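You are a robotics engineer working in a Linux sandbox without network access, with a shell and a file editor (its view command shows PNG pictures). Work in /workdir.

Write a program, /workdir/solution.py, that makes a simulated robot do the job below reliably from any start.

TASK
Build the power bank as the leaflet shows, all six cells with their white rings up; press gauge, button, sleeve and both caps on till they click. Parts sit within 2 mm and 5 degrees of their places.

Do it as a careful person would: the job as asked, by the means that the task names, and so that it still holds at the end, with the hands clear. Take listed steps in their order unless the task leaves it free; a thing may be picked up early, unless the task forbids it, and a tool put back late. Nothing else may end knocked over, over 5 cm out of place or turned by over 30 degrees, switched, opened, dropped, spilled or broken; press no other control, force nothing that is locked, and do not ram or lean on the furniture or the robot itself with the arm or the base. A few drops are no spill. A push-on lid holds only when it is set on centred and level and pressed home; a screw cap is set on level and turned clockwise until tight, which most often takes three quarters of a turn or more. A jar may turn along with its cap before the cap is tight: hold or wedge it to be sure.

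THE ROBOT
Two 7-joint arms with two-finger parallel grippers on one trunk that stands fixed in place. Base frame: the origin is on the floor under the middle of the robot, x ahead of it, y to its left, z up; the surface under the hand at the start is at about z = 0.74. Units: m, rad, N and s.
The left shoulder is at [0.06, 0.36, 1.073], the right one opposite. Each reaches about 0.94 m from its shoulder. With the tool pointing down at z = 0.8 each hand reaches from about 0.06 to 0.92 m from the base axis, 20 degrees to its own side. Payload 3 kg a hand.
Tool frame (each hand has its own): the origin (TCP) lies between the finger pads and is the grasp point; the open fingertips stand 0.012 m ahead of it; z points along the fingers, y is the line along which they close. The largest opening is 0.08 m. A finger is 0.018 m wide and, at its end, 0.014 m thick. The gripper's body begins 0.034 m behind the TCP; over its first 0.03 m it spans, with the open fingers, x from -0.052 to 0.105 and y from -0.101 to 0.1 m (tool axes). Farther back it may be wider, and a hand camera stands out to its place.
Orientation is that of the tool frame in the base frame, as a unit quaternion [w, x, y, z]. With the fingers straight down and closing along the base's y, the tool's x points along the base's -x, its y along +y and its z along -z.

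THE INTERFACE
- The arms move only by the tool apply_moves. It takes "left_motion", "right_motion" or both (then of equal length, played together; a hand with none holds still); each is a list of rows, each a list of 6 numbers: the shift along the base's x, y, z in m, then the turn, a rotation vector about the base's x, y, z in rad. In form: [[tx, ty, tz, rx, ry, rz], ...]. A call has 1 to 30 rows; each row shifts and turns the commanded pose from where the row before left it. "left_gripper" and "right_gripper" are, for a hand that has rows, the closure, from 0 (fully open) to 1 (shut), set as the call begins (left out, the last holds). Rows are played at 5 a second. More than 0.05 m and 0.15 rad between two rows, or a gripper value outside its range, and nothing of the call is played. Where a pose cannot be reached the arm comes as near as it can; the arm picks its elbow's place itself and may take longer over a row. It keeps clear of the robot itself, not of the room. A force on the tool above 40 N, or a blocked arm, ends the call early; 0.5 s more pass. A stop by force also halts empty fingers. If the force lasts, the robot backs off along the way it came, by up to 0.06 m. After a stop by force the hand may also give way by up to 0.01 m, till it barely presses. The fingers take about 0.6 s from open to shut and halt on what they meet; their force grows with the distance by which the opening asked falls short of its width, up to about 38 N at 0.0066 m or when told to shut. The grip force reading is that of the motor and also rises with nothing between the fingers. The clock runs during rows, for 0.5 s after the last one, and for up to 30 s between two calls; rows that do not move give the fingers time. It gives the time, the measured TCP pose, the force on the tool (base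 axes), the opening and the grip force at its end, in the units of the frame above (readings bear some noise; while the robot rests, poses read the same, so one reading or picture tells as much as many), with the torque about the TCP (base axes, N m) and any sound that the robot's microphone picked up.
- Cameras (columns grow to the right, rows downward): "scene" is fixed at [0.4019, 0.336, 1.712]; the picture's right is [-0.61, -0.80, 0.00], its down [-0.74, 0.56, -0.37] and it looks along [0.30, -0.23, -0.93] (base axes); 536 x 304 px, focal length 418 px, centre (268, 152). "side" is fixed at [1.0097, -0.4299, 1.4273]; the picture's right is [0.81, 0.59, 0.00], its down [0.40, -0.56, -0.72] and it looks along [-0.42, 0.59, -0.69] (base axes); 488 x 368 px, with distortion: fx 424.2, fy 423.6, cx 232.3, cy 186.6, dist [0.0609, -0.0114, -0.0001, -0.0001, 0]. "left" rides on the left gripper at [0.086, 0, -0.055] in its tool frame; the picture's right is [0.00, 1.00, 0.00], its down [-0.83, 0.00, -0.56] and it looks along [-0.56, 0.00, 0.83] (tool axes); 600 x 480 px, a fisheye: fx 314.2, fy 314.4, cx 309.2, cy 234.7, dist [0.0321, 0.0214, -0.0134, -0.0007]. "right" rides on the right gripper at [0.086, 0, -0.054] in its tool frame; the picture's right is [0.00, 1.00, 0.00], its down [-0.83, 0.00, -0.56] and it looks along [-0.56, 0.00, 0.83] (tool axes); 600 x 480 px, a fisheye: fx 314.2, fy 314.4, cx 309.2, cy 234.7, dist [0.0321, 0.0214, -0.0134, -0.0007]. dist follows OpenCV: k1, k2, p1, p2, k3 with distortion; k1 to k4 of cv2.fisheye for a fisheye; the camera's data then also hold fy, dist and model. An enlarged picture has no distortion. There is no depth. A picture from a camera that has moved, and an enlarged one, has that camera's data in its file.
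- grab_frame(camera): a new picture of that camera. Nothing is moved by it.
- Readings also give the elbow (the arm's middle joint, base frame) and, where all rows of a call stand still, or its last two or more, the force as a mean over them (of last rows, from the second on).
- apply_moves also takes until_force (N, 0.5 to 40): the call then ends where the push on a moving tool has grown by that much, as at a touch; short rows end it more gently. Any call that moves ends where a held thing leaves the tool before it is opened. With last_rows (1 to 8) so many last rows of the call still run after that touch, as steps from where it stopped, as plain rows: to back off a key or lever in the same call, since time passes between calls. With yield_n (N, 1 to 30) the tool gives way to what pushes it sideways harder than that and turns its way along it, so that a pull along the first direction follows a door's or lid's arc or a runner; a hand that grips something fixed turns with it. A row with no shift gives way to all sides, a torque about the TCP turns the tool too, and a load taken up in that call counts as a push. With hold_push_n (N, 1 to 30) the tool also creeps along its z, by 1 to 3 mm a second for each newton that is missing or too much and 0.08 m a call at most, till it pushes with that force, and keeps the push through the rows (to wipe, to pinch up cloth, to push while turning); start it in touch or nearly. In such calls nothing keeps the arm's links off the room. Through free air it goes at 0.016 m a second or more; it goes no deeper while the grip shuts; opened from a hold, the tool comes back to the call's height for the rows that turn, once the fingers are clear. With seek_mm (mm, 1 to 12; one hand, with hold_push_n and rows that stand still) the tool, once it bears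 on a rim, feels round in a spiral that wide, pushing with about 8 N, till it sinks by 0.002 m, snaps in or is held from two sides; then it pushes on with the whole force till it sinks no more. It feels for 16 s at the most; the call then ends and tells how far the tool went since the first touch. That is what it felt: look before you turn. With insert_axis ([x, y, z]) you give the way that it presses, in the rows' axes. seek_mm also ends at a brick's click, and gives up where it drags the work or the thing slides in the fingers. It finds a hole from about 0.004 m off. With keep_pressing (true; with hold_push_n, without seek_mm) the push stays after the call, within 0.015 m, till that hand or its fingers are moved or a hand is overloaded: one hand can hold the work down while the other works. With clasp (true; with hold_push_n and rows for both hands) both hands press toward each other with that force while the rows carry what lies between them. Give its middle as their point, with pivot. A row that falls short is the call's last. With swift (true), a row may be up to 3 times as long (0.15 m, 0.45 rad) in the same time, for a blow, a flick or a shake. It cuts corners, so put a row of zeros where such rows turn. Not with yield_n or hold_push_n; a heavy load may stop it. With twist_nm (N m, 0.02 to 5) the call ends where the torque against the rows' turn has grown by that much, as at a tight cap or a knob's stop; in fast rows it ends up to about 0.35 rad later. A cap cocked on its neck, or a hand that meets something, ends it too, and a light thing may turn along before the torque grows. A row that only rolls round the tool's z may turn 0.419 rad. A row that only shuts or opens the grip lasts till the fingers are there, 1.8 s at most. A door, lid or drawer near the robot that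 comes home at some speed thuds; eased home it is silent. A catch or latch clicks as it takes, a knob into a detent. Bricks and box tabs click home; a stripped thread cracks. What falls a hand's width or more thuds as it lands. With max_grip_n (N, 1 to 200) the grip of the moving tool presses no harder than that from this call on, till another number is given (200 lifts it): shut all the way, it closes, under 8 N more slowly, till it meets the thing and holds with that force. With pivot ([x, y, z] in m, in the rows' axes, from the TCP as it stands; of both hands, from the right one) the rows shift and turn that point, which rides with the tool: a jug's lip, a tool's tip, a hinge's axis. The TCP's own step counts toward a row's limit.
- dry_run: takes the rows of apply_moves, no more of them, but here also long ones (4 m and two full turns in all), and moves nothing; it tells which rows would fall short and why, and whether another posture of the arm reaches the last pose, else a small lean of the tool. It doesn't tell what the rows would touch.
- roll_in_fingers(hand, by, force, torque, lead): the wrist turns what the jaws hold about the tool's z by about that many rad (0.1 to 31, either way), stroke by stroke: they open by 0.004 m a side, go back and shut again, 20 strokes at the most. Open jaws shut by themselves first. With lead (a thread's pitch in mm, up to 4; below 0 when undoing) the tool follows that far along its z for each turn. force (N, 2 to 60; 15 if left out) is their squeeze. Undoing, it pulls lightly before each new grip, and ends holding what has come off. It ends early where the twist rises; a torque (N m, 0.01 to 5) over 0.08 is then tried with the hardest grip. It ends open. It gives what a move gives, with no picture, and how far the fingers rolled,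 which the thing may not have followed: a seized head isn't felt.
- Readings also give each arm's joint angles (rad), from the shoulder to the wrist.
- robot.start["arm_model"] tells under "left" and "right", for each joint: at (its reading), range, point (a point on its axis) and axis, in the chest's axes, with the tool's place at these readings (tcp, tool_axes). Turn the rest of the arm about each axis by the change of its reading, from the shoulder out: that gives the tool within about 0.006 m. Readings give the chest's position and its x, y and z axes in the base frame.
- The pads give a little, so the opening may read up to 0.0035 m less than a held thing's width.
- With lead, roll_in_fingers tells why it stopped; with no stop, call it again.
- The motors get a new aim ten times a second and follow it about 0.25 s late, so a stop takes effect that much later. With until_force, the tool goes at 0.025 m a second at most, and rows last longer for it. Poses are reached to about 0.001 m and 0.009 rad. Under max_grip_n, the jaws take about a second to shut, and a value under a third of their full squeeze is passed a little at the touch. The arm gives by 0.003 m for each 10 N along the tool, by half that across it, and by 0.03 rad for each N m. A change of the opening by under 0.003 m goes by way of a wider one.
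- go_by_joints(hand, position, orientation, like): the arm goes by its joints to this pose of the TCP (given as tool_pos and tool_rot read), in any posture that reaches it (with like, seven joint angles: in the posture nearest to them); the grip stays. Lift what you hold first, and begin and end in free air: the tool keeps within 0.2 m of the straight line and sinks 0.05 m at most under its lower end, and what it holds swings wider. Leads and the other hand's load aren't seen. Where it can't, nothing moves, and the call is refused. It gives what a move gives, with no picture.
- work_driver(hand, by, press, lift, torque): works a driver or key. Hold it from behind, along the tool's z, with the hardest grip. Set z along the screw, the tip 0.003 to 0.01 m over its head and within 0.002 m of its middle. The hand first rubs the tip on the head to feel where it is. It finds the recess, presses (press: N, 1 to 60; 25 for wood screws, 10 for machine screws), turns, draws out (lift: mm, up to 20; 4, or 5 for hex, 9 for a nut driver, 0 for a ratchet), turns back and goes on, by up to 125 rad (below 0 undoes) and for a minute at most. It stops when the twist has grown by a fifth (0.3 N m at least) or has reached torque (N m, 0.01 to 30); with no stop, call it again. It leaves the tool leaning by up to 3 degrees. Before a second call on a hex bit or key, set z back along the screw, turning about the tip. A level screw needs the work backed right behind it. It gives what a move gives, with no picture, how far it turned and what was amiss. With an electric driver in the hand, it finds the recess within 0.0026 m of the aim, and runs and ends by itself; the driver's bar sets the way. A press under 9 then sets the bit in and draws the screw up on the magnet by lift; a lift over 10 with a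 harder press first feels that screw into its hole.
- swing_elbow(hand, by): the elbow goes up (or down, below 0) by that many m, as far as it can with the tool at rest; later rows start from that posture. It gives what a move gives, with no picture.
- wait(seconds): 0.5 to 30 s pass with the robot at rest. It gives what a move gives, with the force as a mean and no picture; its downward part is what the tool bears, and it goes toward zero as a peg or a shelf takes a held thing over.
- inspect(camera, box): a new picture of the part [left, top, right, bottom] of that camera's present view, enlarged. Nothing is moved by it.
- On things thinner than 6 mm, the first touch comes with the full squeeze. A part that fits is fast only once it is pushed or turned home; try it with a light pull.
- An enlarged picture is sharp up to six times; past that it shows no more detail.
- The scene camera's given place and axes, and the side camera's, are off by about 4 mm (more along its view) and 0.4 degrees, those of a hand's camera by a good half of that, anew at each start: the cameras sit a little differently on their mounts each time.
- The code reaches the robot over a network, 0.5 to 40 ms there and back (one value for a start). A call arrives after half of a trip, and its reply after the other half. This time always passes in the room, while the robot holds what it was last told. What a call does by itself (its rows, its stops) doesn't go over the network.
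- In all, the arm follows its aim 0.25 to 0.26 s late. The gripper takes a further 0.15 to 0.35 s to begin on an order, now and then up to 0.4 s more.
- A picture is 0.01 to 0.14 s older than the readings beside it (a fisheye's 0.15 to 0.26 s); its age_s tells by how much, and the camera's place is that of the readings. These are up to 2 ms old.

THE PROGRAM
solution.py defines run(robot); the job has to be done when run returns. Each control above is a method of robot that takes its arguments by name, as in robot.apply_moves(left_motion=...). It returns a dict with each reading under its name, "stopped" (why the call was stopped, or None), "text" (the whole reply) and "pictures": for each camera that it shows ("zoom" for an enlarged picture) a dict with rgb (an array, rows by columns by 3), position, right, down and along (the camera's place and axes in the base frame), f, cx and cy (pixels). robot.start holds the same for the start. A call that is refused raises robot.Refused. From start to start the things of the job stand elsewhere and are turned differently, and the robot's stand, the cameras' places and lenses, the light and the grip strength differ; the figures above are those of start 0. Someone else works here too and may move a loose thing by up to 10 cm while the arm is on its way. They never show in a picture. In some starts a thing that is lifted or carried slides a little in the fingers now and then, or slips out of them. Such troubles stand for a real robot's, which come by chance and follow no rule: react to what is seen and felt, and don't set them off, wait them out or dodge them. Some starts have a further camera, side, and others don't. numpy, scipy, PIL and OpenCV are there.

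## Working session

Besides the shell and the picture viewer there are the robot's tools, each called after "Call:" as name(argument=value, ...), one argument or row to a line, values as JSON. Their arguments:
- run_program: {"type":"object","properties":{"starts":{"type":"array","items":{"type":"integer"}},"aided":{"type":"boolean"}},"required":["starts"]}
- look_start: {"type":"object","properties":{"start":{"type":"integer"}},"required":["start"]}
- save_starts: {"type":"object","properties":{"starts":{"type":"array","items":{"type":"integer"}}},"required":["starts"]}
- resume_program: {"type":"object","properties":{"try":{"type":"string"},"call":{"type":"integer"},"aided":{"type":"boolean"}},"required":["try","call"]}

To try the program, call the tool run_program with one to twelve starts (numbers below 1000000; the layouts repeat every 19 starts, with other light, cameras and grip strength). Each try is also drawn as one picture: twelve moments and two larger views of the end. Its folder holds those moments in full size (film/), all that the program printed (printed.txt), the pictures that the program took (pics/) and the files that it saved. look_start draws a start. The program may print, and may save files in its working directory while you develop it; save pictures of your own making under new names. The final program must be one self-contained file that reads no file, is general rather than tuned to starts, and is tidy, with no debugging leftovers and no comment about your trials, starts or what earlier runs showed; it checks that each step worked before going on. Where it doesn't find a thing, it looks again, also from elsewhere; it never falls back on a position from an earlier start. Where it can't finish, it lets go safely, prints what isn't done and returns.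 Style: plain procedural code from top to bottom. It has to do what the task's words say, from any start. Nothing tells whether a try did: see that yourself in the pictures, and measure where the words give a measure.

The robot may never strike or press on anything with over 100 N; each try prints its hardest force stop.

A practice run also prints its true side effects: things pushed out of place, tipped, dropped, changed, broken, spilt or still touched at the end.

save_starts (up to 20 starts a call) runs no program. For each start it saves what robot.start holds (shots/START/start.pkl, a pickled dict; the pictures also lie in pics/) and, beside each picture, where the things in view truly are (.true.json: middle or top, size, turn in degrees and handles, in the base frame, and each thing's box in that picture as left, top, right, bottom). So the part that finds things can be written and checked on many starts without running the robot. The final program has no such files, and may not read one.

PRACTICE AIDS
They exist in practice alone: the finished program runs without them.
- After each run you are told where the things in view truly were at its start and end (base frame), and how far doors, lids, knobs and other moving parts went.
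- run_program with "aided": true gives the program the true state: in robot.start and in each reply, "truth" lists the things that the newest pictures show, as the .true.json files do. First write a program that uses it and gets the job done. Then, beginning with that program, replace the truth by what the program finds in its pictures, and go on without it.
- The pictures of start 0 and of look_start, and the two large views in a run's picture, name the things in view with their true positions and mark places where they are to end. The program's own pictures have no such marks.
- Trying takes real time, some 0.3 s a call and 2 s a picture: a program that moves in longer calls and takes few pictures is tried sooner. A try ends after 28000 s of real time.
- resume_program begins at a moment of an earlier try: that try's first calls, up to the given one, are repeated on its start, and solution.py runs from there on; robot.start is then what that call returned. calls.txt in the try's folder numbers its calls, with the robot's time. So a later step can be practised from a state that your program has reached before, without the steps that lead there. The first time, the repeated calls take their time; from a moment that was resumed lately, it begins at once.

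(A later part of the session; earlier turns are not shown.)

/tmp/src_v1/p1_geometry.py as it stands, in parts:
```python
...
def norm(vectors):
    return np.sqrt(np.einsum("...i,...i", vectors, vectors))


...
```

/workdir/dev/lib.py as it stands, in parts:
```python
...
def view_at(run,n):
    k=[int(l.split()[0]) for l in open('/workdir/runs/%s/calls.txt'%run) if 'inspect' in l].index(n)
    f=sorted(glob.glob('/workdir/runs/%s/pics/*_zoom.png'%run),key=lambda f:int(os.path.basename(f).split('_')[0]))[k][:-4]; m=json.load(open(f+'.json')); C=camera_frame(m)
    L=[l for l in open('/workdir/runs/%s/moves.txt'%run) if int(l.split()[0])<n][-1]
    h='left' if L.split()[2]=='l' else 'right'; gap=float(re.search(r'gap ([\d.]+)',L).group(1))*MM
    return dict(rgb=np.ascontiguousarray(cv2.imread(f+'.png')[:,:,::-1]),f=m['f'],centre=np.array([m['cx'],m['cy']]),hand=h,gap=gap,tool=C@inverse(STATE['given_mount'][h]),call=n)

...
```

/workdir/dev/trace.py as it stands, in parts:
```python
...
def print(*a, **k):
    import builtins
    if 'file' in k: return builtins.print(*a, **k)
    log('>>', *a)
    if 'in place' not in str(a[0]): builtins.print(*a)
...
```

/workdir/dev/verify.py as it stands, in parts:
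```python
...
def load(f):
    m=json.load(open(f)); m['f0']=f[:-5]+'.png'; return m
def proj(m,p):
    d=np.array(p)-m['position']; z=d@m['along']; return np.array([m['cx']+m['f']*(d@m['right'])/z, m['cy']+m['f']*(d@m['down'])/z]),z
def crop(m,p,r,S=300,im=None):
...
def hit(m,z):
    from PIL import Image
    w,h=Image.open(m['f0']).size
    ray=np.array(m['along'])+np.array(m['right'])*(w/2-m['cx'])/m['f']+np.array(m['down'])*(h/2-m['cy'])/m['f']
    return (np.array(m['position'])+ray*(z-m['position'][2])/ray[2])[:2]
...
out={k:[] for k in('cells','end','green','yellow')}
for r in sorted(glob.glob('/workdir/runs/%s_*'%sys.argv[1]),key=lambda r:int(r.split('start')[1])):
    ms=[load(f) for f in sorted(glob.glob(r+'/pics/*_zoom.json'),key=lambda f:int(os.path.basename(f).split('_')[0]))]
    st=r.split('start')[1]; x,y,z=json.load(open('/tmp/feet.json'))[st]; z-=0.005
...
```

View /workdir/pics/m.png

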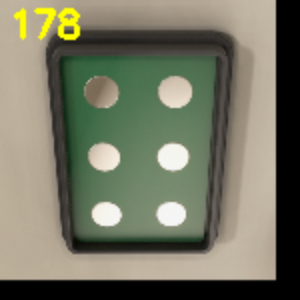

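Call:
run_program(
  starts=[95002,95009,95010,95012,95013,95015,95018,570001,570004,570006,570007,570014],
)

```text
start 95002: the program ran to its end; ended at 1014 s after 752 calls; force stops 0; side effects: none; picture: runs/041_start95002/film.png
truly, at the start (base frame, m): case foot middle [0.779, 0.15, 0.745], turned -85.0 degrees; green contact board middle [0.785, 0.255, 0.755], turned -90.0 degrees; grey cell spacer middle [0.785, 0.332, 0.751], turned -90.0 degrees; red cell spacer middle [0.771, 0.42, 0.753], turned -137.0 degrees; round cell middle [0.693, 0.125, 0.772], turned -117.0 degrees; round cell middle [0.616, 0.478, 0.772], turned 15.0 degrees; round cell middle [0.87, 0.287, 0.77], turned -89.0 degrees; round cell middle [0.583, 0.226, 0.777], turned -101.0 degrees; round cell middle [0.795, 0.492, 0.772], turned 33.0 degrees; round cell middle [0.655, 0.334, 0.777], turned -95.0 degrees; yellow contact board middle [0.635, 0.045, 0.755], turned -90.0 degrees; blue power board middle [0.717, 0.229, 0.751], turned -1.0 degrees; charge gauge middle [0.838, -0.106, 0.75], turned 170.0 degrees; orange button middle [0.566, -0.016, 0.745], turned 91.0 degrees; case sleeve middle [0.734, -0.015, 0.785], turned -32.0 degrees; top cap middle [0.704, -0.201, 0.744], turned -78.0 degrees
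truly, at the end (base frame, m): case foot middle [0.647, -0.096, 0.75], turned 164.0 degrees; green contact board middle [0.646, -0.096, 0.75], turned 164.0 degrees; grey cell spacer middle [0.647, -0.096, 0.756], turned 164.0 degrees; red cell spacer middle [0.647, -0.096, 0.817], turned 164.0 degrees; round cell middle [0.631, -0.113, 0.784], turned 157.0 degrees; round cell middle [0.643, -0.073, 0.784], turned -100.0 degrees; round cell middle [0.651, -0.119, 0.784], turned -76.0 degrees; round cell middle [0.637, -0.093, 0.784], turned -104.0 degrees; round cell middle [0.663, -0.078, 0.784], turned -133.0 degrees; round cell middle [0.657, -0.099, 0.784], turned -111.0 degrees; yellow contact board middle [0.647, -0.096, 0.819], turned 164.0 degrees; blue power board middle [0.647, -0.096, 0.826], turned -16.0 degrees; charge gauge middle [0.647, -0.096, 0.826], turned 164.0 degrees; orange button middle [0.64, -0.118, 0.829], turned 170.0 degrees; case sleeve middle [0.647, -0.096, 0.789], turned -16.0 degrees; top cap middle [0.647, -0.096, 0.829], turned -16.0 degrees
The foot is in place.
The green is in place.
The grey is in place.
The cell is in place.
The cell is in place.
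The cell is in place.
The cell is in place.
The cell is in place.
The cell is in place.
The red is in place.
The yellow is in place.
The blue is in place.
The gauge is in place.
The button is in place.
The sleeve is in place.
The top cap is in place.
The dust cap is in place.
The power bank is built.

start 95009: the program ran to its end; ended at 990 s after 753 calls; force stops 0; side effects: none; picture: runs/041_start95009/film.png
truly, at the start (base frame, m): case foot middle [0.78, 0.176, 0.745], turned -103.0 degrees; green contact board middle [0.79, 0.27, 0.755], turned -92.0 degrees; grey cell spacer middle [0.773, 0.327, 0.751], turned 86.0 degrees; red cell spacer middle [0.853, 0.431, 0.753], turned -152.0 degrees; round cell middle [0.673, 0.182, 0.772], turned 94.0 degrees; round cell middle [0.552, 0.349, 0.772], turned -22.0 degrees; round cell middle [0.779, 0.424, 0.777], turned 79.0 degrees; round cell middle [0.675, 0.134, 0.772], turned -129.0 degrees; round cell middle [0.713, 0.5, 0.772], turned 6.0 degrees; round cell middle [0.601, 0.186, 0.772], turned 75.0 degrees; yellow contact board middle [0.635, 0.045, 0.755], turned -90.0 degrees; blue power board middle [0.577, -0.163, 0.749], turned 50.0 degrees; charge gauge middle [0.884, -0.116, 0.745], turned 49.0 degrees; orange button middle [0.699, 0.001, 0.75], turned -45.0 degrees; case sleeve middle [0.734, -0.089, 0.785], turned -134.0 degrees; top cap middle [0.754, 0.069, 0.749], turned -2.0 degrees
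truly, at the end (base frame, m): case foot middle [0.786, 0.165, 0.745], turned 46.0 degrees; green contact board middle [0.786, 0.165, 0.745], turned 45.0 degrees; grey cell spacer middle [0.786, 0.165, 0.751], turned 46.0 degrees; red cell spacer middle [0.786, 0.165, 0.812], turned -134.0 degrees; round cell middle [0.779, 0.187, 0.779], turned 30.0 degrees; round cell middle [0.779, 0.157, 0.779], turned 21.0 degrees; round cell middle [0.794, 0.142, 0.779], turned 36.0 degrees; round cell middle [0.809, 0.158, 0.779], turned -103.0 degrees; round cell middle [0.765, 0.172, 0.779], turned -53.0 degrees; round cell middle [0.794, 0.172, 0.779], turned 135.0 degrees; yellow contact board middle [0.786, 0.165, 0.814], turned -134.0 degrees; blue power board middle [0.786, 0.165, 0.821], turned 46.0 degrees; charge gauge middle [0.786, 0.165, 0.821], turned 46.0 degrees; orange button middle [0.803, 0.149, 0.824], turned -51.0 degrees; case sleeve middle [0.786, 0.165, 0.784], turned -134.0 degrees; top cap middle [0.786, 0.165, 0.824], turned 46.0 degrees
The foot is in place.
The green is in place.
The grey is in place.
The cell is in place.
The cell is in place.
The cell is in place.
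The cell is in place.
The cell is in place.
The cell is in place.
The red is in place.
The yellow is in place.
The blue is in place.
The gauge is in place.
The button is in place.
The sleeve is in place.
The top cap is in place.
The dust cap is in place.
The power bank is built.

start 95010: the program ran to its end; ended at 1092 s after 830 calls; force stops 0; side effects: none; picture: runs/041_start95010/film.png
truly, at the start (base frame, m): case foot middle [0.782, 0.205, 0.745], turned -18.0 degrees; green contact board middle [0.785, 0.305, 0.755], turned -90.0 degrees; grey cell spacer middle [0.823, 0.386, 0.751], turned -2.0 degrees; red cell spacer middle [0.688, 0.551, 0.748], turned -113.0 degrees; round cell middle [0.944, 0.486, 0.772], turned 178.0 degrees; round cell middle [0.622, 0.505, 0.772], turned -130.0 degrees; round cell middle [0.571, 0.52, 0.772], turned 135.0 degrees; round cell middle [0.627, 0.188, 0.772], turned 128.0 degrees; round cell middle [0.583, 0.428, 0.777], turned -19.0 degrees; round cell middle [0.642, 0.289, 0.777], turned 163.0 degrees; yellow contact board middle [0.635, 0.095, 0.755], turned -90.0 degrees; blue power board middle [0.604, -0.131, 0.749], turned -50.0 degrees; charge gauge middle [0.691, 0.198, 0.745], turned 81.0 degrees; orange button middle [0.648, -0.119, 0.745], turned 113.0 degrees; case sleeve middle [0.804, 0.062, 0.785], turned 50.0 degrees; top cap middle [0.73, -0.128, 0.746], turned 9.0 degrees
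truly, at the end (base frame, m): case foot middle [0.686, -0.037, 0.75], turned -149.0 degrees; green contact board middle [0.686, -0.037, 0.75], turned -149.0 degrees; grey cell spacer middle [0.686, -0.037, 0.756], turned 31.0 degrees; red cell spacer middle [0.686, -0.037, 0.817], turned -149.0 degrees; round cell middle [0.705, -0.049, 0.784], turned 143.0 degrees; round cell middle [0.676, -0.042, 0.784], turned -116.0 degrees; round cell middle [0.684, -0.013, 0.784], turned 21.0 degrees; round cell middle [0.666, -0.024, 0.784], turned 82.0 degrees; round cell middle [0.695, -0.032, 0.784], turned 4.0 degrees; round cell middle [0.688, -0.06, 0.784], turned 104.0 degrees; yellow contact board middle [0.686, -0.037, 0.819], turned 31.0 degrees; blue power board middle [0.686, -0.037, 0.826], turned -148.0 degrees; charge gauge middle [0.686, -0.037, 0.826], turned 33.0 degrees; orange button middle [0.674, -0.018, 0.829], turned 62.0 degrees; case sleeve middle [0.686, -0.037, 0.789], turned 31.0 degrees; top cap middle [0.686, -0.037, 0.829], turned -149.0 degrees
The foot is in place.
The green is in place.
The grey is in place.
The cell is in place.
The cell is in place.
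The cell is in place.
The cell is in place.
The cell is in place.
Trouble with the cell: the left arm was stopped: stopped in row 2 (left hand): the arm was blocked; the commanded pose is now the measured one.
The cell is in place.
The red is in place.
The yellow is in place.
The blue is in place.
The gauge is in place.
The button is in place.
The sleeve is in place.
The top cap is in place.
The dust cap is in place.
The power bank is built.

start 95012: the program ran to its end; ended at 1256 s after 952 calls; force stops 1, the hardest at 40 N; side effects: none; picture: runs/041_start95012/film.png
truly, at the start (base frame, m): case foot middle [0.778, 0.15, 0.745], turned -103.0 degrees; green contact board middle [0.785, 0.255, 0.755], turned -90.0 degrees; grey cell spacer middle [0.8, 0.504, 0.746], turned 82.0 degrees; red cell spacer middle [0.577, 0.466, 0.751], turned -35.0 degrees; round cell middle [0.647, 0.231, 0.777], turned 57.0 degrees; round cell middle [0.862, 0.45, 0.772], turned 7.0 degrees; round cell middle [0.851, 0.343, 0.772], turned 0.0 degrees; round cell middle [0.718, 0.241, 0.777], turned -139.0 degrees; round cell middle [0.554, 0.319, 0.772], turned 55.0 degrees; round cell middle [0.767, 0.311, 0.777], turned -149.0 degrees; yellow contact board middle [0.635, 0.045, 0.755], turned -90.0 degrees; blue power board middle [0.702, -0.04, 0.751], turned 139.0 degrees; charge gauge middle [0.784, -0.091, 0.75], turned -132.0 degrees; orange button middle [0.568, 0.037, 0.745], turned 38.0 degrees; case sleeve middle [0.609, 0.136, 0.78], turned -128.0 degrees; top cap middle [0.659, -0.207, 0.744], turned -51.0 degrees
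truly, at the end (base frame, m): case foot middle [0.637, -0.099, 0.75], turned -120.0 degrees; green contact board middle [0.637, -0.099, 0.75], turned 60.0 degrees; grey cell spacer middle [0.637, -0.099, 0.756], turned 60.0 degrees; red cell spacer middle [0.637, -0.099, 0.817], turned -120.0 degrees; round cell middle [0.632, -0.108, 0.784], turned -49.0 degrees; round cell middle [0.661, -0.1, 0.784], turned -163.0 degrees; round cell middle [0.624, -0.079, 0.784], turned -78.0 degrees; round cell middle [0.614, -0.097, 0.784], turned -159.0 degrees; round cell middle [0.643, -0.09, 0.784], turned -60.0 degrees; round cell middle [0.65, -0.119, 0.784], turned 174.0 degrees; yellow contact board middle [0.638, -0.099, 0.819], turned 60.0 degrees; blue power board middle [0.637, -0.099, 0.826], turned 59.0 degrees; charge gauge middle [0.637, -0.099, 0.827], turned -120.0 degrees; orange button middle [0.656, -0.111, 0.83], turned -22.0 degrees; case sleeve middle [0.637, -0.099, 0.789], turned -120.0 degrees; top cap middle [0.637, -0.099, 0.829], turned 60.0 degrees
The foot is in place.
The green is in place.
The grey is in place.
The cell is in place.
The cell is in place.
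The cell is in place.
The cell is in place.
The cell is in place.
The cell is in place.
The red is in place.
Trouble with the yellow: the yellow is not between the fingers.
Trouble with the yellow: the yellow doesn't sit right.
The yellow is in place.
The blue is in place.
The gauge is in place.
The button is in place.
The sleeve is in place.
The top cap is in place.
The dust cap is in place.
The power bank is built.

start 95013: the program ran to its end; ended at 938 s after 719 calls; force stops 0; side effects: none; picture: runs/041_start95013/film.png
truly, at the start (base frame, m): case foot middle [0.784, 0.164, 0.745], turned 78.0 degrees; green contact board middle [0.785, 0.255, 0.755], turned -90.0 degrees; grey cell spacer middle [0.628, 0.146, 0.746], turned 157.0 degrees; red cell spacer middle [0.626, 0.493, 0.748], turned -58.0 degrees; round cell middle [0.562, 0.227, 0.772], turned -21.0 degrees; round cell middle [0.701, 0.44, 0.777], turned 11.0 degrees; round cell middle [0.696, 0.132, 0.772], turned -12.0 degrees; round cell middle [0.867, 0.282, 0.769], turned -12.0 degrees; round cell middle [0.834, 0.351, 0.777], turned 10.0 degrees; round cell middle [0.778, 0.307, 0.777], turned -116.0 degrees; yellow contact board middle [0.635, 0.045, 0.755], turned -90.0 degrees; blue power board middle [0.679, -0.076, 0.756], turned 179.0 degrees; charge gauge middle [0.569, -0.138, 0.748], turned 179.0 degrees; orange button middle [0.564, 0.043, 0.745], turned 133.0 degrees; case sleeve middle [0.829, 0.011, 0.785], turned -176.0 degrees; top cap middle [0.727, 0.062, 0.749], turned -180.0 degrees
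truly, at the end (base frame, m): case foot middle [0.782, 0.152, 0.745], turned 75.0 degrees; green contact board middle [0.782, 0.152, 0.745], turned -105.0 degrees; grey cell spacer middle [0.782, 0.152, 0.751], turned -105.0 degrees; red cell spacer middle [0.782, 0.152, 0.812], turned -105.0 degrees; round cell middle [0.805, 0.157, 0.779], turned -17.0 degrees; round cell middle [0.78, 0.142, 0.779], turned -99.0 degrees; round cell middle [0.765, 0.168, 0.779], turned -2.0 degrees; round cell middle [0.759, 0.147, 0.779], turned 83.0 degrees; round cell middle [0.8, 0.137, 0.779], turned -51.0 degrees; round cell middle [0.785, 0.162, 0.779], turned 136.0 degrees; yellow contact board middle [0.782, 0.152, 0.814], turned -105.0 degrees; blue power board middle [0.782, 0.152, 0.821], turned 75.0 degrees; charge gauge middle [0.782, 0.152, 0.821], turned -105.0 degrees; orange button middle [0.804, 0.146, 0.824], turned 146.0 degrees; case sleeve middle [0.782, 0.152, 0.784], turned 75.0 degrees; top cap middle [0.782, 0.153, 0.824], turned 75.0 degrees
The foot is in place.
The green is in place.
The grey is in place.
The cell is in place.
The cell is in place.
The cell is in place.
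The cell is in place.
The cell is in place.
The cell is in place.
The red is in place.
The yellow is in place.
The blue is in place.
The gauge is in place.
The button is in place.
The sleeve is in place.
The top cap is in place.
The dust cap is in place.
The power bank is built.

start 95015: the program ran to its end; ended at 1053 s after 796 calls; force stops 0; side effects: none; picture: runs/041_start95015/film.png
truly, at the start (base frame, m): case foot middle [0.634, 0.142, 0.745], turned 11.0 degrees; green contact board middle [0.785, 0.255, 0.755], turned -90.0 degrees; grey cell spacer middle [0.734, 0.502, 0.746], turned -153.0 degrees; red cell spacer middle [0.834, 0.436, 0.753], turned 76.0 degrees; round cell middle [0.709, 0.184, 0.749], turned -148.0 degrees; round cell middle [0.57, 0.345, 0.772], turned 151.0 degrees; round cell middle [0.712, 0.391, 0.777], turned 92.0 degrees; round cell middle [0.902, 0.441, 0.772], turned 125.0 degrees; round cell middle [0.586, 0.225, 0.777], turned -96.0 degrees; round cell middle [0.78, 0.17, 0.772], turned -26.0 degrees; yellow contact board middle [0.635, 0.045, 0.755], turned -90.0 degrees; blue power board middle [0.672, 0.125, 0.754], turned -90.0 degrees; charge gauge middle [0.766, -0.178, 0.745], turned -141.0 degrees; orange button middle [0.689, -0.1, 0.75], turned 10.0 degrees; case sleeve middle [0.799, 0.075, 0.785], turned 179.0 degrees; top cap middle [0.677, -0.203, 0.744], turned -98.0 degrees
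truly, at the end (base frame, m): case foot middle [0.638, 0.159, 0.745], turned 76.0 degrees; green contact board middle [0.638, 0.159, 0.745], turned -104.0 degrees; grey cell spacer middle [0.638, 0.159, 0.751], turned -104.0 degrees; red cell spacer middle [0.638, 0.159, 0.812], turned 77.0 degrees; round cell middle [0.66, 0.165, 0.779], turned 154.0 degrees; round cell middle [0.615, 0.154, 0.779], turned 132.0 degrees; round cell middle [0.64, 0.169, 0.779], turned -16.0 degrees; round cell middle [0.619, 0.174, 0.779], turned 95.0 degrees; round cell middle [0.635, 0.149, 0.779], turned 179.0 degrees; round cell middle [0.656, 0.144, 0.779], turned -20.0 degrees; yellow contact board middle [0.638, 0.159, 0.814], turned 76.0 degrees; blue power board middle [0.637, 0.159, 0.821], turned -104.0 degrees; charge gauge middle [0.637, 0.159, 0.822], turned -104.0 degrees; orange button middle [0.615, 0.165, 0.825], turned -33.0 degrees; case sleeve middle [0.638, 0.159, 0.784], turned -104.0 degrees; top cap middle [0.638, 0.159, 0.824], turned -104.0 degrees
The foot is in place.
The green is in place.
The grey is in place.
The cell is in place.
The cell is in place.
The cell is in place.
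The cell is in place.
The cell is in place.
The cell is in place.
The red is in place.
Trouble with the yellow: the yellow is not where it was.
The yellow is in place.
The blue is in place.
The gauge is in place.
The button is in place.
The sleeve is in place.
The top cap is in place.
The dust cap is in place.
The power bank is built.

start 95018: the program ran to its end; ended at 1020 s after 797 calls; force stops 0; side effects: none; picture: runs/041_start95018/film.png
truly, at the start (base frame, m): case foot middle [0.773, 0.153, 0.745], turned -111.0 degrees; green contact board middle [0.785, 0.255, 0.755], turned -90.0 degrees; grey cell spacer middle [0.743, 0.33, 0.751], turned -24.0 degrees; red cell spacer middle [0.826, 0.44, 0.753], turned -108.0 degrees; round cell middle [0.562, 0.258, 0.772], turned 128.0 degrees; round cell middle [0.62, 0.133, 0.772], turned -61.0 degrees; round cell middle [0.716, 0.483, 0.772], turned -161.0 degrees; round cell middle [0.635, 0.222, 0.777], turned -122.0 degrees; round cell middle [0.643, 0.263, 0.777], turned -5.0 degrees; round cell middle [0.703, 0.43, 0.777], turned 36.0 degrees; yellow contact board middle [0.647, 0.039, 0.755], turned -93.0 degrees; blue power board middle [0.624, -0.093, 0.751], turned 136.0 degrees; charge gauge middle [0.555, 0.016, 0.745], turned -175.0 degrees; orange button middle [0.686, 0.138, 0.745], turned -93.0 degrees; case sleeve middle [0.75, -0.162, 0.785], turned -179.0 degrees; top cap middle [0.736, 0.002, 0.749], turned -129.0 degrees
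truly, at the end (base frame, m): case foot middle [0.773, 0.144, 0.745], turned -117.0 degrees; green contact board middle [0.772, 0.143, 0.745], turned -117.0 degrees; grey cell spacer middle [0.772, 0.144, 0.751], turned -117.0 degrees; red cell spacer middle [0.772, 0.143, 0.812], turned -117.0 degrees; round cell middle [0.749, 0.143, 0.779], turned 119.0 degrees; round cell middle [0.777, 0.153, 0.779], turned 21.0 degrees; round cell middle [0.768, 0.134, 0.779], turned -113.0 degrees; round cell middle [0.796, 0.143, 0.779], turned -87.0 degrees; round cell middle [0.759, 0.163, 0.779], turned -32.0 degrees; round cell middle [0.786, 0.125, 0.779], turned -2.0 degrees; yellow contact board middle [0.773, 0.143, 0.814], turned -116.0 degrees; blue power board middle [0.772, 0.144, 0.821], turned 63.0 degrees; charge gauge middle [0.772, 0.144, 0.821], turned -118.0 degrees; orange button middle [0.793, 0.133, 0.824], turned -141.0 degrees; case sleeve middle [0.773, 0.144, 0.784], turned 63.0 degrees; top cap middle [0.773, 0.143, 0.824], turned 63.0 degrees
The foot is in place.
The green is in place.
The grey is in place.
The cell is in place.
The cell is in place.
The cell is in place.
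The cell is in place.
The cell is in place.
The cell is in place.
The red is in place.
The yellow is in place.
The blue is in place.
The gauge is in place.
The button is in place.
The sleeve is in place.
The top cap is in place.
The dust cap is in place.
The power bank is built.

start 570001: the program ran to its end; ended at 1250 s after 921 calls; force stops 0; side effects: none; picture: runs/041_start570001/film.png
truly, at the start (base frame, m): case foot middle [0.61, 0.195, 0.745], turned 64.0 degrees; green contact board middle [0.785, 0.305, 0.755], turned -90.0 degrees; grey cell spacer middle [0.613, 0.535, 0.746], turned -130.0 degrees; red cell spacer middle [0.856, 0.51, 0.751], turned 104.0 degrees; round cell middle [0.554, 0.126, 0.772], turned -89.0 degrees; round cell middle [0.773, 0.231, 0.772], turned -156.0 degrees; round cell middle [0.715, 0.303, 0.777], turned 80.0 degrees; round cell middle [0.77, 0.55, 0.772], turned -80.0 degrees; round cell middle [0.934, 0.455, 0.772], turned 98.0 degrees; round cell middle [0.651, 0.29, 0.777], turned 54.0 degrees; yellow contact board middle [0.635, 0.095, 0.755], turned -90.0 degrees; blue power board middle [0.705, 0.225, 0.746], turned 111.0 degrees; charge gauge middle [0.687, -0.086, 0.75], turned 73.0 degrees; orange button middle [0.718, 0.114, 0.75], turned 162.0 degrees; case sleeve middle [0.914, -0.076, 0.78], turned 103.0 degrees; top cap middle [0.799, 0.127, 0.749], turned -18.0 degrees
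truly, at the end (base frame, m): case foot middle [0.735, -0.004, 0.75], turned 180.0 degrees; green contact board middle [0.734, -0.004, 0.75], turned -1.0 degrees; grey cell spacer middle [0.734, -0.004, 0.756], turned 180.0 degrees; red cell spacer middle [0.734, -0.003, 0.817], turned 0.0 degrees; round cell middle [0.724, -0.024, 0.784], turned -47.0 degrees; round cell middle [0.724, -0.004, 0.784], turned -134.0 degrees; round cell middle [0.745, 0.017, 0.784], turned 137.0 degrees; round cell middle [0.745, -0.004, 0.784], turned -96.0 degrees; round cell middle [0.745, -0.024, 0.784], turned -2.0 degrees; round cell middle [0.724, 0.017, 0.784], turned -26.0 degrees; yellow contact board middle [0.734, -0.003, 0.819], turned -179.0 degrees; blue power board middle [0.734, -0.003, 0.826], turned 0.0 degrees; charge gauge middle [0.734, -0.003, 0.827], turned 0.0 degrees; orange button middle [0.734, -0.026, 0.83], turned 113.0 degrees; case sleeve middle [0.735, -0.004, 0.789], turned 180.0 degrees; top cap middle [0.734, -0.004, 0.829], turned 0.0 degrees
The foot is in place.
Trouble with the green: the fingers missed the green.
Trouble with the green: the fingers missed the green.
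The green is in place.
The grey is in place.
The cell is in place.
The cell is in place.
The cell is in place.
The cell is in place.
The cell is in place.
The cell is in place.
The red is in place.
The yellow is in place.
The blue is in place.
The gauge is in place.
The button is in place.
The sleeve is in place.
The top cap is in place.
The dust cap is in place.
The power bank is built.

start 570004: the program ran to its end; ended at 1353 s after 974 calls; force stops 1, the hardest at 40 N; side effects: none; picture: runs/041_start570004/film.png
truly, at the start (base frame, m): case foot middle [0.809, 0.166, 0.745], turned -89.0 degrees; green contact board middle [0.785, 0.255, 0.755], turned -90.0 degrees; grey cell spacer middle [0.786, 0.513, 0.746], turned 72.0 degrees; red cell spacer middle [0.709, 0.428, 0.753], turned -120.0 degrees; round cell middle [0.583, 0.507, 0.772], turned 124.0 degrees; round cell middle [0.648, 0.151, 0.772], turned 68.0 degrees; round cell middle [0.723, 0.307, 0.777], turned -12.0 degrees; round cell middle [0.587, 0.291, 0.777], turned -167.0 degrees; round cell middle [0.819, 0.41, 0.777], turned -74.0 degrees; round cell middle [0.934, 0.398, 0.772], turned -137.0 degrees; yellow contact board middle [0.651, 0.067, 0.755], turned -92.0 degrees; blue power board middle [0.632, -0.116, 0.76], turned 11.0 degrees; charge gauge middle [0.78, 0.016, 0.75], turned -111.0 degrees; orange button middle [0.83, -0.087, 0.75], turned -22.0 degrees; case sleeve middle [0.716, -0.194, 0.78], turned 180.0 degrees; top cap middle [0.595, -0.107, 0.747], turned -133.0 degrees
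truly, at the end (base frame, m): case foot middle [0.727, -0.056, 0.75], turned -135.0 degrees; green contact board middle [0.726, -0.055, 0.75], turned -135.0 degrees; grey cell spacer middle [0.727, -0.056, 0.756], turned 45.0 degrees; red cell spacer middle [0.727, -0.057, 0.817], turned -135.0 degrees; round cell middle [0.72, -0.064, 0.784], turned 146.0 degrees; round cell middle [0.735, -0.049, 0.784], turned 56.0 degrees; round cell middle [0.735, -0.079, 0.784], turned -101.0 degrees; round cell middle [0.705, -0.049, 0.784], turned 146.0 degrees; round cell middle [0.72, -0.035, 0.784], turned -168.0 degrees; round cell middle [0.749, -0.064, 0.784], turned 146.0 degrees; yellow contact board middle [0.727, -0.057, 0.819], turned -135.0 degrees; blue power board middle [0.727, -0.057, 0.826], turned 45.0 degrees; charge gauge middle [0.727, -0.057, 0.827], turned -135.0 degrees; orange button middle [0.743, -0.073, 0.829], turned -24.0 degrees; case sleeve middle [0.727, -0.056, 0.789], turned 45.0 degrees; top cap middle [0.727, -0.056, 0.829], turned 45.0 degrees
The foot is in place.
The green is in place.
The grey is in place.
The cell is in place.
The cell is in place.
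The cell is in place.
The cell is in place.
The cell is in place.
The cell is in place.
The red is in place.
The yellow is in place.
The blue is in place.
The gauge is in place.
Trouble with the button: the button has moved.
Trouble with the button: the power bank is not where it was.
The button is in place.
The sleeve is in place.
The top cap is in place.
The dust cap is in place.
The power bank is built.

start 570006: the program ran to its end; ended at 2341 s after 1754 calls; force stops 0; side effects: none; picture: runs/041_start570006/film.png
truly, at the start (base frame, m): case foot middle [0.758, 0.145, 0.745], turned -113.0 degrees; green contact board middle [0.785, 0.255, 0.755], turned -90.0 degrees; grey cell spacer middle [0.785, 0.332, 0.751], turned -90.0 degrees; red cell spacer middle [0.807, 0.436, 0.753], turned 77.0 degrees; round cell middle [0.553, 0.367, 0.772], turned -81.0 degrees; round cell middle [0.683, 0.503, 0.772], turned -15.0 degrees; round cell middle [0.615, 0.168, 0.772], turned -178.0 degrees; round cell middle [0.683, 0.119, 0.772], turned -121.0 degrees; round cell middle [0.715, 0.485, 0.749], turned 174.0 degrees; round cell middle [0.723, 0.345, 0.777], turned 140.0 degrees; yellow contact board middle [0.635, 0.045, 0.755], turned -90.0 degrees; blue power board middle [0.635, 0.033, 0.761], turned 18.0 degrees; charge gauge middle [0.856, -0.005, 0.746], turned 66.0 degrees; orange button middle [0.571, -0.076, 0.745], turned -115.0 degrees; case sleeve middle [0.862, -0.16, 0.783], turned 76.0 degrees; top cap middle [0.759, -0.04, 0.749], turned -141.0 degrees
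truly, at the end (base frame, m): case foot middle [0.695, -0.101, 0.75], turned -121.0 degrees; green contact board middle [0.696, -0.101, 0.75], turned -121.0 degrees; grey cell spacer middle [0.696, -0.101, 0.756], turned 59.0 degrees; red cell spacer middle [0.696, -0.101, 0.817], turned 59.0 degrees; round cell middle [0.672, -0.099, 0.784], turned -77.0 degrees; round cell middle [0.701, -0.092, 0.784], turned -147.0 degrees; round cell middle [0.719, -0.103, 0.784], turned 106.0 degrees; round cell middle [0.708, -0.121, 0.784], turned -49.0 degrees; round cell middle [0.69, -0.11, 0.784], turned -161.0 degrees; round cell middle [0.683, -0.082, 0.784], turned 116.0 degrees; yellow contact board middle [0.696, -0.101, 0.819], turned -121.0 degrees; blue power board middle [0.696, -0.101, 0.826], turned 58.0 degrees; charge gauge middle [0.696, -0.101, 0.826], turned 59.0 degrees; orange button middle [0.715, -0.113, 0.829], turned -167.0 degrees; case sleeve middle [0.695, -0.1, 0.789], turned 59.0 degrees; top cap middle [0.696, -0.1, 0.829], turned 59.0 degrees
The foot is in place.
The green is in place.
The grey is in place.
The cell is in place.
The cell is in place.
The cell is in place.
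The cell is in place.
The cell is in place.
The cell is in place.
The red is in place.
The yellow is in place.
The blue is in place.
The gauge is in place.
The button is in place.
Trouble with the sleeve: the sleeve is not between the fingers.
The sleeve is in place.
The top cap is in place.
Trouble with the dust cap: the power bank is not where it was.
Trouble with the dust cap: the dust cap doesn't go in.
The dust cap is in place.
Not done: a click with the top cap, a click with the dust cap.

start 570007: the program ran to its end; ended at 1367 s after 995 calls; force stops 1, the hardest at 40 N; side effects: none; picture: runs/041_start570007/film.png
truly, at the start (base frame, m): case foot middle [0.747, 0.168, 0.745], turned -99.0 degrees; green contact board middle [0.785, 0.255, 0.755], turned -90.0 degrees; grey cell spacer middle [0.756, 0.336, 0.751], turned -145.0 degrees; red cell spacer middle [0.734, 0.504, 0.748], turned 91.0 degrees; round cell middle [0.786, 0.432, 0.777], turned 75.0 degrees; round cell middle [0.724, 0.234, 0.777], turned -10.0 degrees; round cell middle [0.602, 0.475, 0.772], turned -120.0 degrees; round cell middle [0.605, 0.22, 0.777], turned 34.0 degrees; round cell middle [0.873, 0.398, 0.772], turned 15.0 degrees; round cell middle [0.665, 0.218, 0.777], turned 21.0 degrees; yellow contact board middle [0.635, 0.045, 0.755], turned -90.0 degrees; blue power board middle [0.628, 0.118, 0.756], turned -47.0 degrees; charge gauge middle [0.552, 0.1, 0.745], turned -119.0 degrees; case sleeve middle [0.712, -0.183, 0.783], turned 20.0 degrees; top cap middle [0.644, 0.113, 0.747], turned 161.0 degrees; dust cap middle [0.816, 0.123, 0.749], turned 51.0 degrees
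truly, at the end (base frame, m): case foot middle [0.733, -0.048, 0.75], turned 14.0 degrees; green contact board middle [0.733, -0.047, 0.75], turned 14.0 degrees; grey cell spacer middle [0.732, -0.048, 0.756], turned -166.0 degrees; red cell spacer middle [0.733, -0.048, 0.817], turned 14.0 degrees; round cell middle [0.722, -0.05, 0.784], turned 82.0 degrees; round cell middle [0.737, -0.025, 0.784], turned 61.0 degrees; round cell middle [0.717, -0.03, 0.784], turned 160.0 degrees; round cell middle [0.728, -0.071, 0.784], turned 88.0 degrees; round cell middle [0.748, -0.065, 0.784], turned -18.0 degrees; round cell middle [0.743, -0.045, 0.784], turned 48.0 degrees; yellow contact board middle [0.732, -0.048, 0.819], turned -166.0 degrees; blue power board middle [0.733, -0.048, 0.826], turned 14.0 degrees; charge gauge middle [0.733, -0.048, 0.827], turned 14.0 degrees; orange button middle [0.738, -0.07, 0.83], turned -47.0 degrees; case sleeve middle [0.733, -0.048, 0.789], turned 14.0 degrees; top cap middle [0.733, -0.048, 0.829], turned 15.0 degrees
Trouble with the foot: the foot is not between the fingers.
Trouble with the foot: the foot has moved.
The foot is in place.
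The green is in place.
Trouble with the grey: the grey is not between the fingers.
The grey is in place.
The cell is in place.
The cell is in place.
The cell is in place.
The cell is in place.
The cell is in place.
The cell is in place.
The red is in place.
The yellow is in place.
The blue is in place.
The gauge is in place.
The button is in place.
The sleeve is in place.
The top cap is in place.
The dust cap is in place.
The power bank is built.

start 570014: the program ran to its end; ended at 1246 s after 921 calls; force stops 0; side effects: none; picture: runs/041_start570014/film.png
truly, at the start (base frame, m): case foot middle [0.746, 0.221, 0.745], turned -86.0 degrees; green contact board middle [0.785, 0.305, 0.755], turned -90.0 degrees; grey cell spacer middle [0.605, 0.533, 0.748], turned -137.0 degrees; red cell spacer middle [0.578, 0.315, 0.753], turned -3.0 degrees; round cell middle [0.617, 0.18, 0.772], turned -168.0 degrees; round cell middle [0.695, 0.403, 0.777], turned 85.0 degrees; round cell middle [0.754, 0.526, 0.772], turned -15.0 degrees; round cell middle [0.806, 0.554, 0.772], turned -179.0 degrees; round cell middle [0.819, 0.408, 0.777], turned -49.0 degrees; round cell middle [0.822, 0.175, 0.772], turned -9.0 degrees; yellow contact board middle [0.635, 0.095, 0.755], turned -90.0 degrees; blue power board middle [0.808, -0.038, 0.758], turned -131.0 degrees; charge gauge middle [0.77, 0.145, 0.748], turned -87.0 degrees; case sleeve middle [0.803, 0.059, 0.785], turned 103.0 degrees; top cap middle [0.824, -0.124, 0.746], turned 66.0 degrees; dust cap middle [0.636, -0.09, 0.753], turned 66.0 degrees
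truly, at the end (base frame, m): case foot middle [0.71, -0.036, 0.75], turned -91.0 degrees; green contact board middle [0.71, -0.037, 0.75], turned -91.0 degrees; grey cell spacer middle [0.71, -0.036, 0.756], turned -91.0 degrees; red cell spacer middle [0.71, -0.037, 0.817], turned -90.0 degrees; round cell middle [0.71, -0.047, 0.784], turned 117.0 degrees; round cell middle [0.711, -0.026, 0.784], turned -11.0 degrees; round cell middle [0.69, -0.047, 0.784], turned -32.0 degrees; round cell middle [0.689, -0.026, 0.784], turned 122.0 degrees; round cell middle [0.731, -0.047, 0.784], turned -49.0 degrees; round cell middle [0.731, -0.026, 0.784], turned -136.0 degrees; yellow contact board middle [0.71, -0.037, 0.819], turned -90.0 degrees; blue power board middle [0.71, -0.037, 0.826], turned 90.0 degrees; charge gauge middle [0.71, -0.037, 0.826], turned 90.0 degrees; orange button middle [0.733, -0.037, 0.829], turned 171.0 degrees; case sleeve middle [0.71, -0.036, 0.789], turned 90.0 degrees; top cap middle [0.71, -0.036, 0.829], turned 90.0 degrees
The foot is in place.
The green is in place.
The grey is in place.
The cell is in place.
The cell is in place.
The cell is in place.
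The cell is in place.
The cell is in place.
The cell is in place.
Trouble with the red: the red is not between the fingers.
The red is in place.
The yellow is in place.
The blue is in place.
The gauge is in place.
Trouble with the button: the button was not found.
The button is in place.
The sleeve is in place.
Trouble with the top cap: the top cap is not between the fingers.
The top cap is in place.
The dust cap is in place.
The power bank is built.
```

```bash
cd /workdir; python3 - <<'EOF'
import json
f=json.load(open('/tmp/feet.json'))
f.update({"95002":[0.647,-0.096,0.75],"95009":[0.786,0.165,0.745],"95010":[0.686,-0.037,0.75],"95012":[0.637,-0.099,0.75],"95013":[0.782,0.152,0.745],"95015":[0.638,0.159,0.745],"95018":[0.773,0.144,0.745],"570001":[0.735,-0.004,0.75],"570004":[0.727,-0.056,0.75],"570006":[0.690,-0.100,0.75],"570007":[0.733,-0.048,0.75],"570014":[0.71,-0.036,0.75]})
json.dump(f,open('/tmp/feet.json','w'))
EOF
python3 dev/verify.py 041; python3 -c "
import cv2,numpy as np
a,b,c=[cv2.imread('/workdir/pics/v_%s.png'%k) for k in('cells','end','boards')]
r=lambda im,w,h:cv2.resize(im,(w,h),interpolation=cv2.INTER_AREA)
top=np.hstack([r(a,720,540),r(b,720,540)]); bot=np.zeros((240,1440,3),np.uint8); bot[:,:720]=r(c[:300],720,240); bot[:,720:]=r(c[300:],720,240)
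cv2.imwrite('/workdir/pics/m.png',np.vstack([top,bot]))"
```

```text
(no output)
```

View /workdir/pics/m.png

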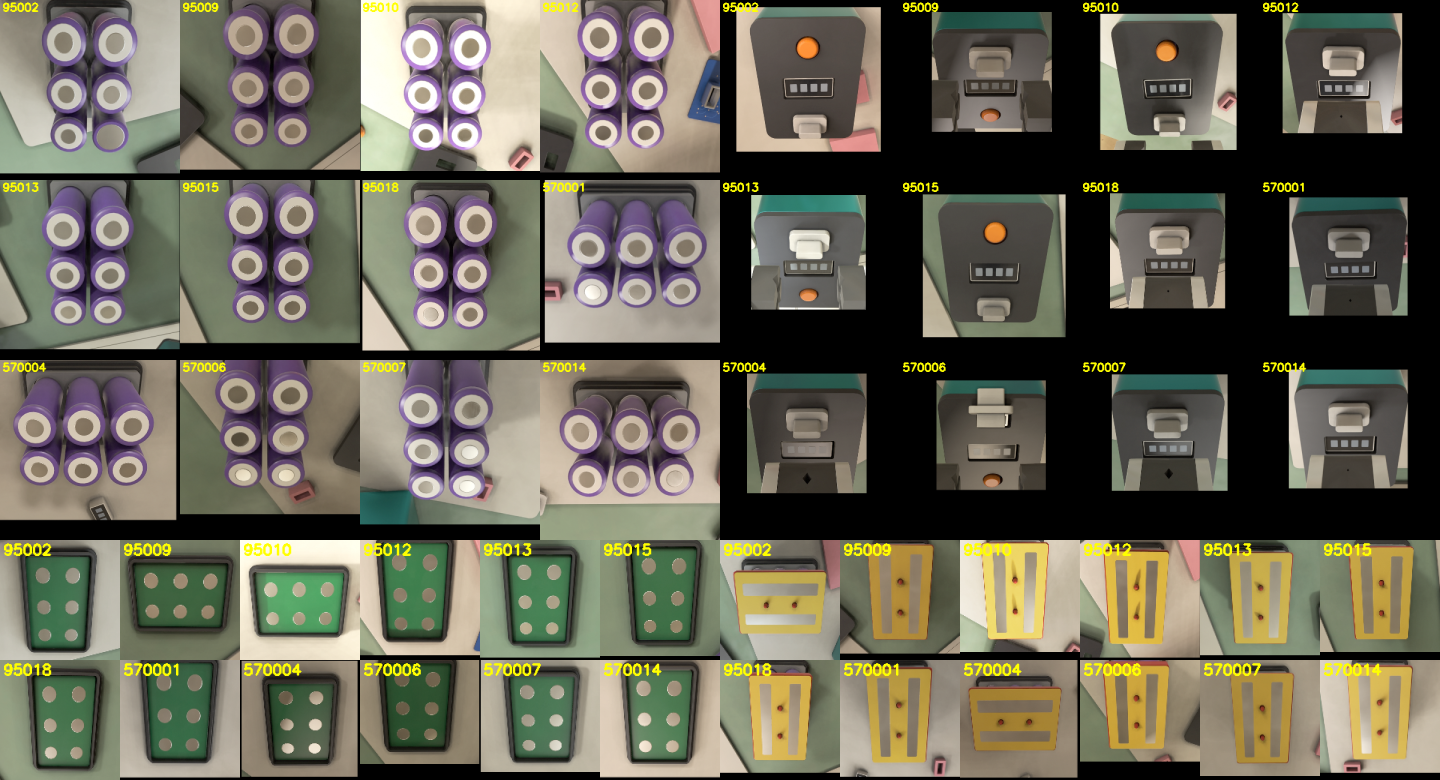

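```bash
cd /workdir; sed -n '/^def turned_over/,/^def may_have_tumbled/p' src/p5_find.py; cat > dev/n18.py <<'EOF'
# n18.py RUN x y z dist r [maxn] : zoom pictures aimed near a point
import sys
src=open('/workdir/dev/verify.py').read().split("out={k")[0]; exec(src)
r='/workdir/runs/'+sys.argv[1]; x,y,z,d,rad=map(float,sys.argv[2:7])
ms=[load(f) for f in sorted(glob.glob(r+'/pics/*_zoom.json'),key=lambda f:int(os.path.basename(f).split('_')[0]))]
calls=[int(l.split()[0]) for l in open(r+'/calls.txt') if 'inspect' in l]
lo,hi=map(int,os.environ.get('C','0-9999').split('-')); S=int(os.environ.get('S',240))
L=[]
for n,m in zip(calls,ms):
    if lo<=n<=hi and np.linalg.norm(hit(m,z)-[x,y])<d and m['position'][2]<1.04:
        im=cv2.imread(m['f0']); s=S/max(im.shape[:2]); im=cv2.resize(im,None,fx=s,fy=s,interpolation=cv2.INTER_AREA); o=np.zeros((S,S,3),np.uint8); o[:im.shape[0],:im.shape[1]]=im[:S,:S]
        o=(255*(o/255.)**0.75).astype(np.uint8); cv2.putText(o,str(n),(4,18),0,0.6,(0,255,255),2); L.append(o); print(n,np.round(hit(m,z)*1e3),end='; ')
n=min(len(L),1440//S); L+=[L[0]*0]*(-len(L)%n)
cv2.imwrite('/workdir/pics/m.png',np.vstack([np.hstack(L[i:i+n]) for i in range(0,len(L),n)]))
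EOF
C=125-215 S=200 python3 dev/n18.py 041_start95002 0.8 0.25 0.77 0.3 0.05; python3 -c "
import cv2,numpy as np
a=cv2.imread('/workdir/pics/v_cells.png'); cv2.imwrite('/workdir/pics/m2.png',np.hstack([a[:300,:300],a[600:,900:]]))"
```

```text
def turned_over(thing, angles):
    """The thing's pose after a turn (degrees) about its own middle."""
    centre = pose(np.array(PINCHES[thing["name"]][-1][:3]) * MM)
    return thing["pose"] @ centre @ pose(rotation=turn(np.radians(angles))) @ inverse(centre)


def choose_pose(thing, frames, views, radii, things):
    """Of the thing's pose and these others, takes the one whose edges the views confirm best."""
    twins = [dict(thing, pose=frame) for frame in [thing["pose"], *frames]]
    scores = np.array([refine([twin], views, radii, without(things, thing), tries=20) for twin in twins])
    evidence = (scores - 0.6 * scores.max()) * [twin["marks"] * (1 + 0.03 * twin["pose"][2, 2]) for twin in twins]
    thing["pose"] = twins[np.argmax(evidence)]["pose"]


def find_ring(cell, views, things):
    """Turns a cell's pose so that its top is the end where a ring stands out round the middle."""
    angles = np.arange(16) * np.pi / 8
    circles = np.vstack([np.c_[np.cos(angles), np.sin(angles), 0 * angles] * radius * MM for radius in (5.4, 1.8)])
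    contrasts = cell.setdefault("contrasts", [[], []])
    for end, way in enumerate((-1, 1)):
        points, outward = out_of(cell["pose"], circles + end * cell["shape"]["height"] * UP), way * cell["pose"][:3, 2]
        for view in views:
            if unit(camera_of(view)[:3, 3] - points[0]) @ outward > 0.35 \
                    and in_sight(view, points + MM * outward, without(things, cell)).all():
                light = np.log(sample(view, pixels_of(view, points))[:, 1])
                contrasts[end].append(np.median(light[:16]) - np.median(light[16:]))
    bottom, top = [np.ptp([0, *each]) if each else 0.2 for each in contrasts]
    if bottom > top and (bottom > 0.2 or len(contrasts[1]) > 1):
        cell["pose"] = turned_over(cell, (180, 0, 0))
        contrasts.reverse()


def may_have_tumbled(name):
151 [779. 330.]; 155 [765. 331.]; 189 [591. 221.]; 193 [601. 219.]; 
```

View /workdir/pics/m.png

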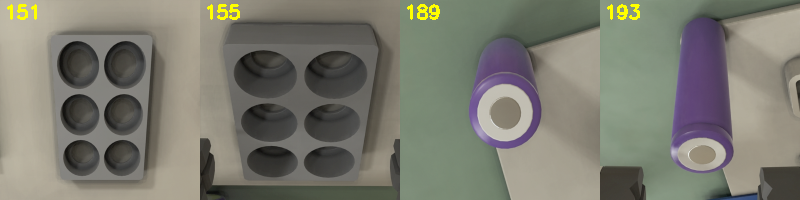

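View /workdir/pics/m2.png

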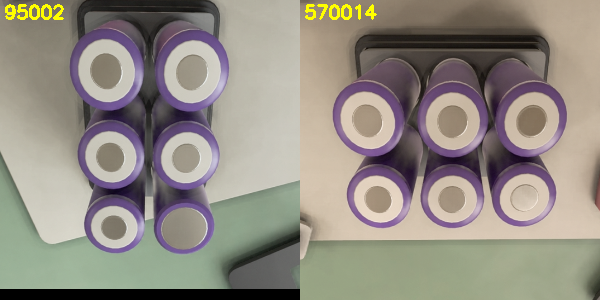

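```bash
cd /workdir; C=215-440 S=160 python3 dev/n18.py 041_start95002 0.8 0.2 0.77 0.6 0.05
```

```text
217 [644. -97.]; 219 [663. 333.]; 223 [674. 332.]; 231 [ 786. -143.]; 235 [ 687. -111.]; 240 [ 667. -104.]; 243 [ 655. -100.]; 247 [648. -89.]; 249 [624. 478.]; 253 [631. 480.]; 263 [ 599. -208.]; 267 [ 640. -119.]; 272 [647. -97.]; 275 [649. -91.]; 279 [648. -88.]; 281 [700. 121.]; 285 [706. 118.]; 294 [ 589. -241.]; 298 [ 640. -128.]; 303 [ 644. -110.]; 306 [648. -97.]; 310 [647. -88.]; 313 [804. 493.]; 317 [810. 494.]; 327 [ 536. -145.]; 331 [ 629. -104.]; 336 [650. -91.]; 339 [654. -90.]; 343 [866. 285.]; 345 [876. 292.]; 349 [876. 285.]; 356 [1019.  283.]; 360 [681. 137.]; 372 [671. 155.]; 374 [663. 139.]; 378 [656. 173.]; 385 [661. 167.]; 389 [683. 130.]; 400 [642. -88.]; 402 [687. 138.]; 406 [695. 134.]; 414 [ 711. -237.]; 418 [ 663. -118.]; 423 [ 653. -103.]; 426 [649. -95.]; 430 [ 650. -101.]; 432 [767. 424.]; 436 [759. 432.]; 
```

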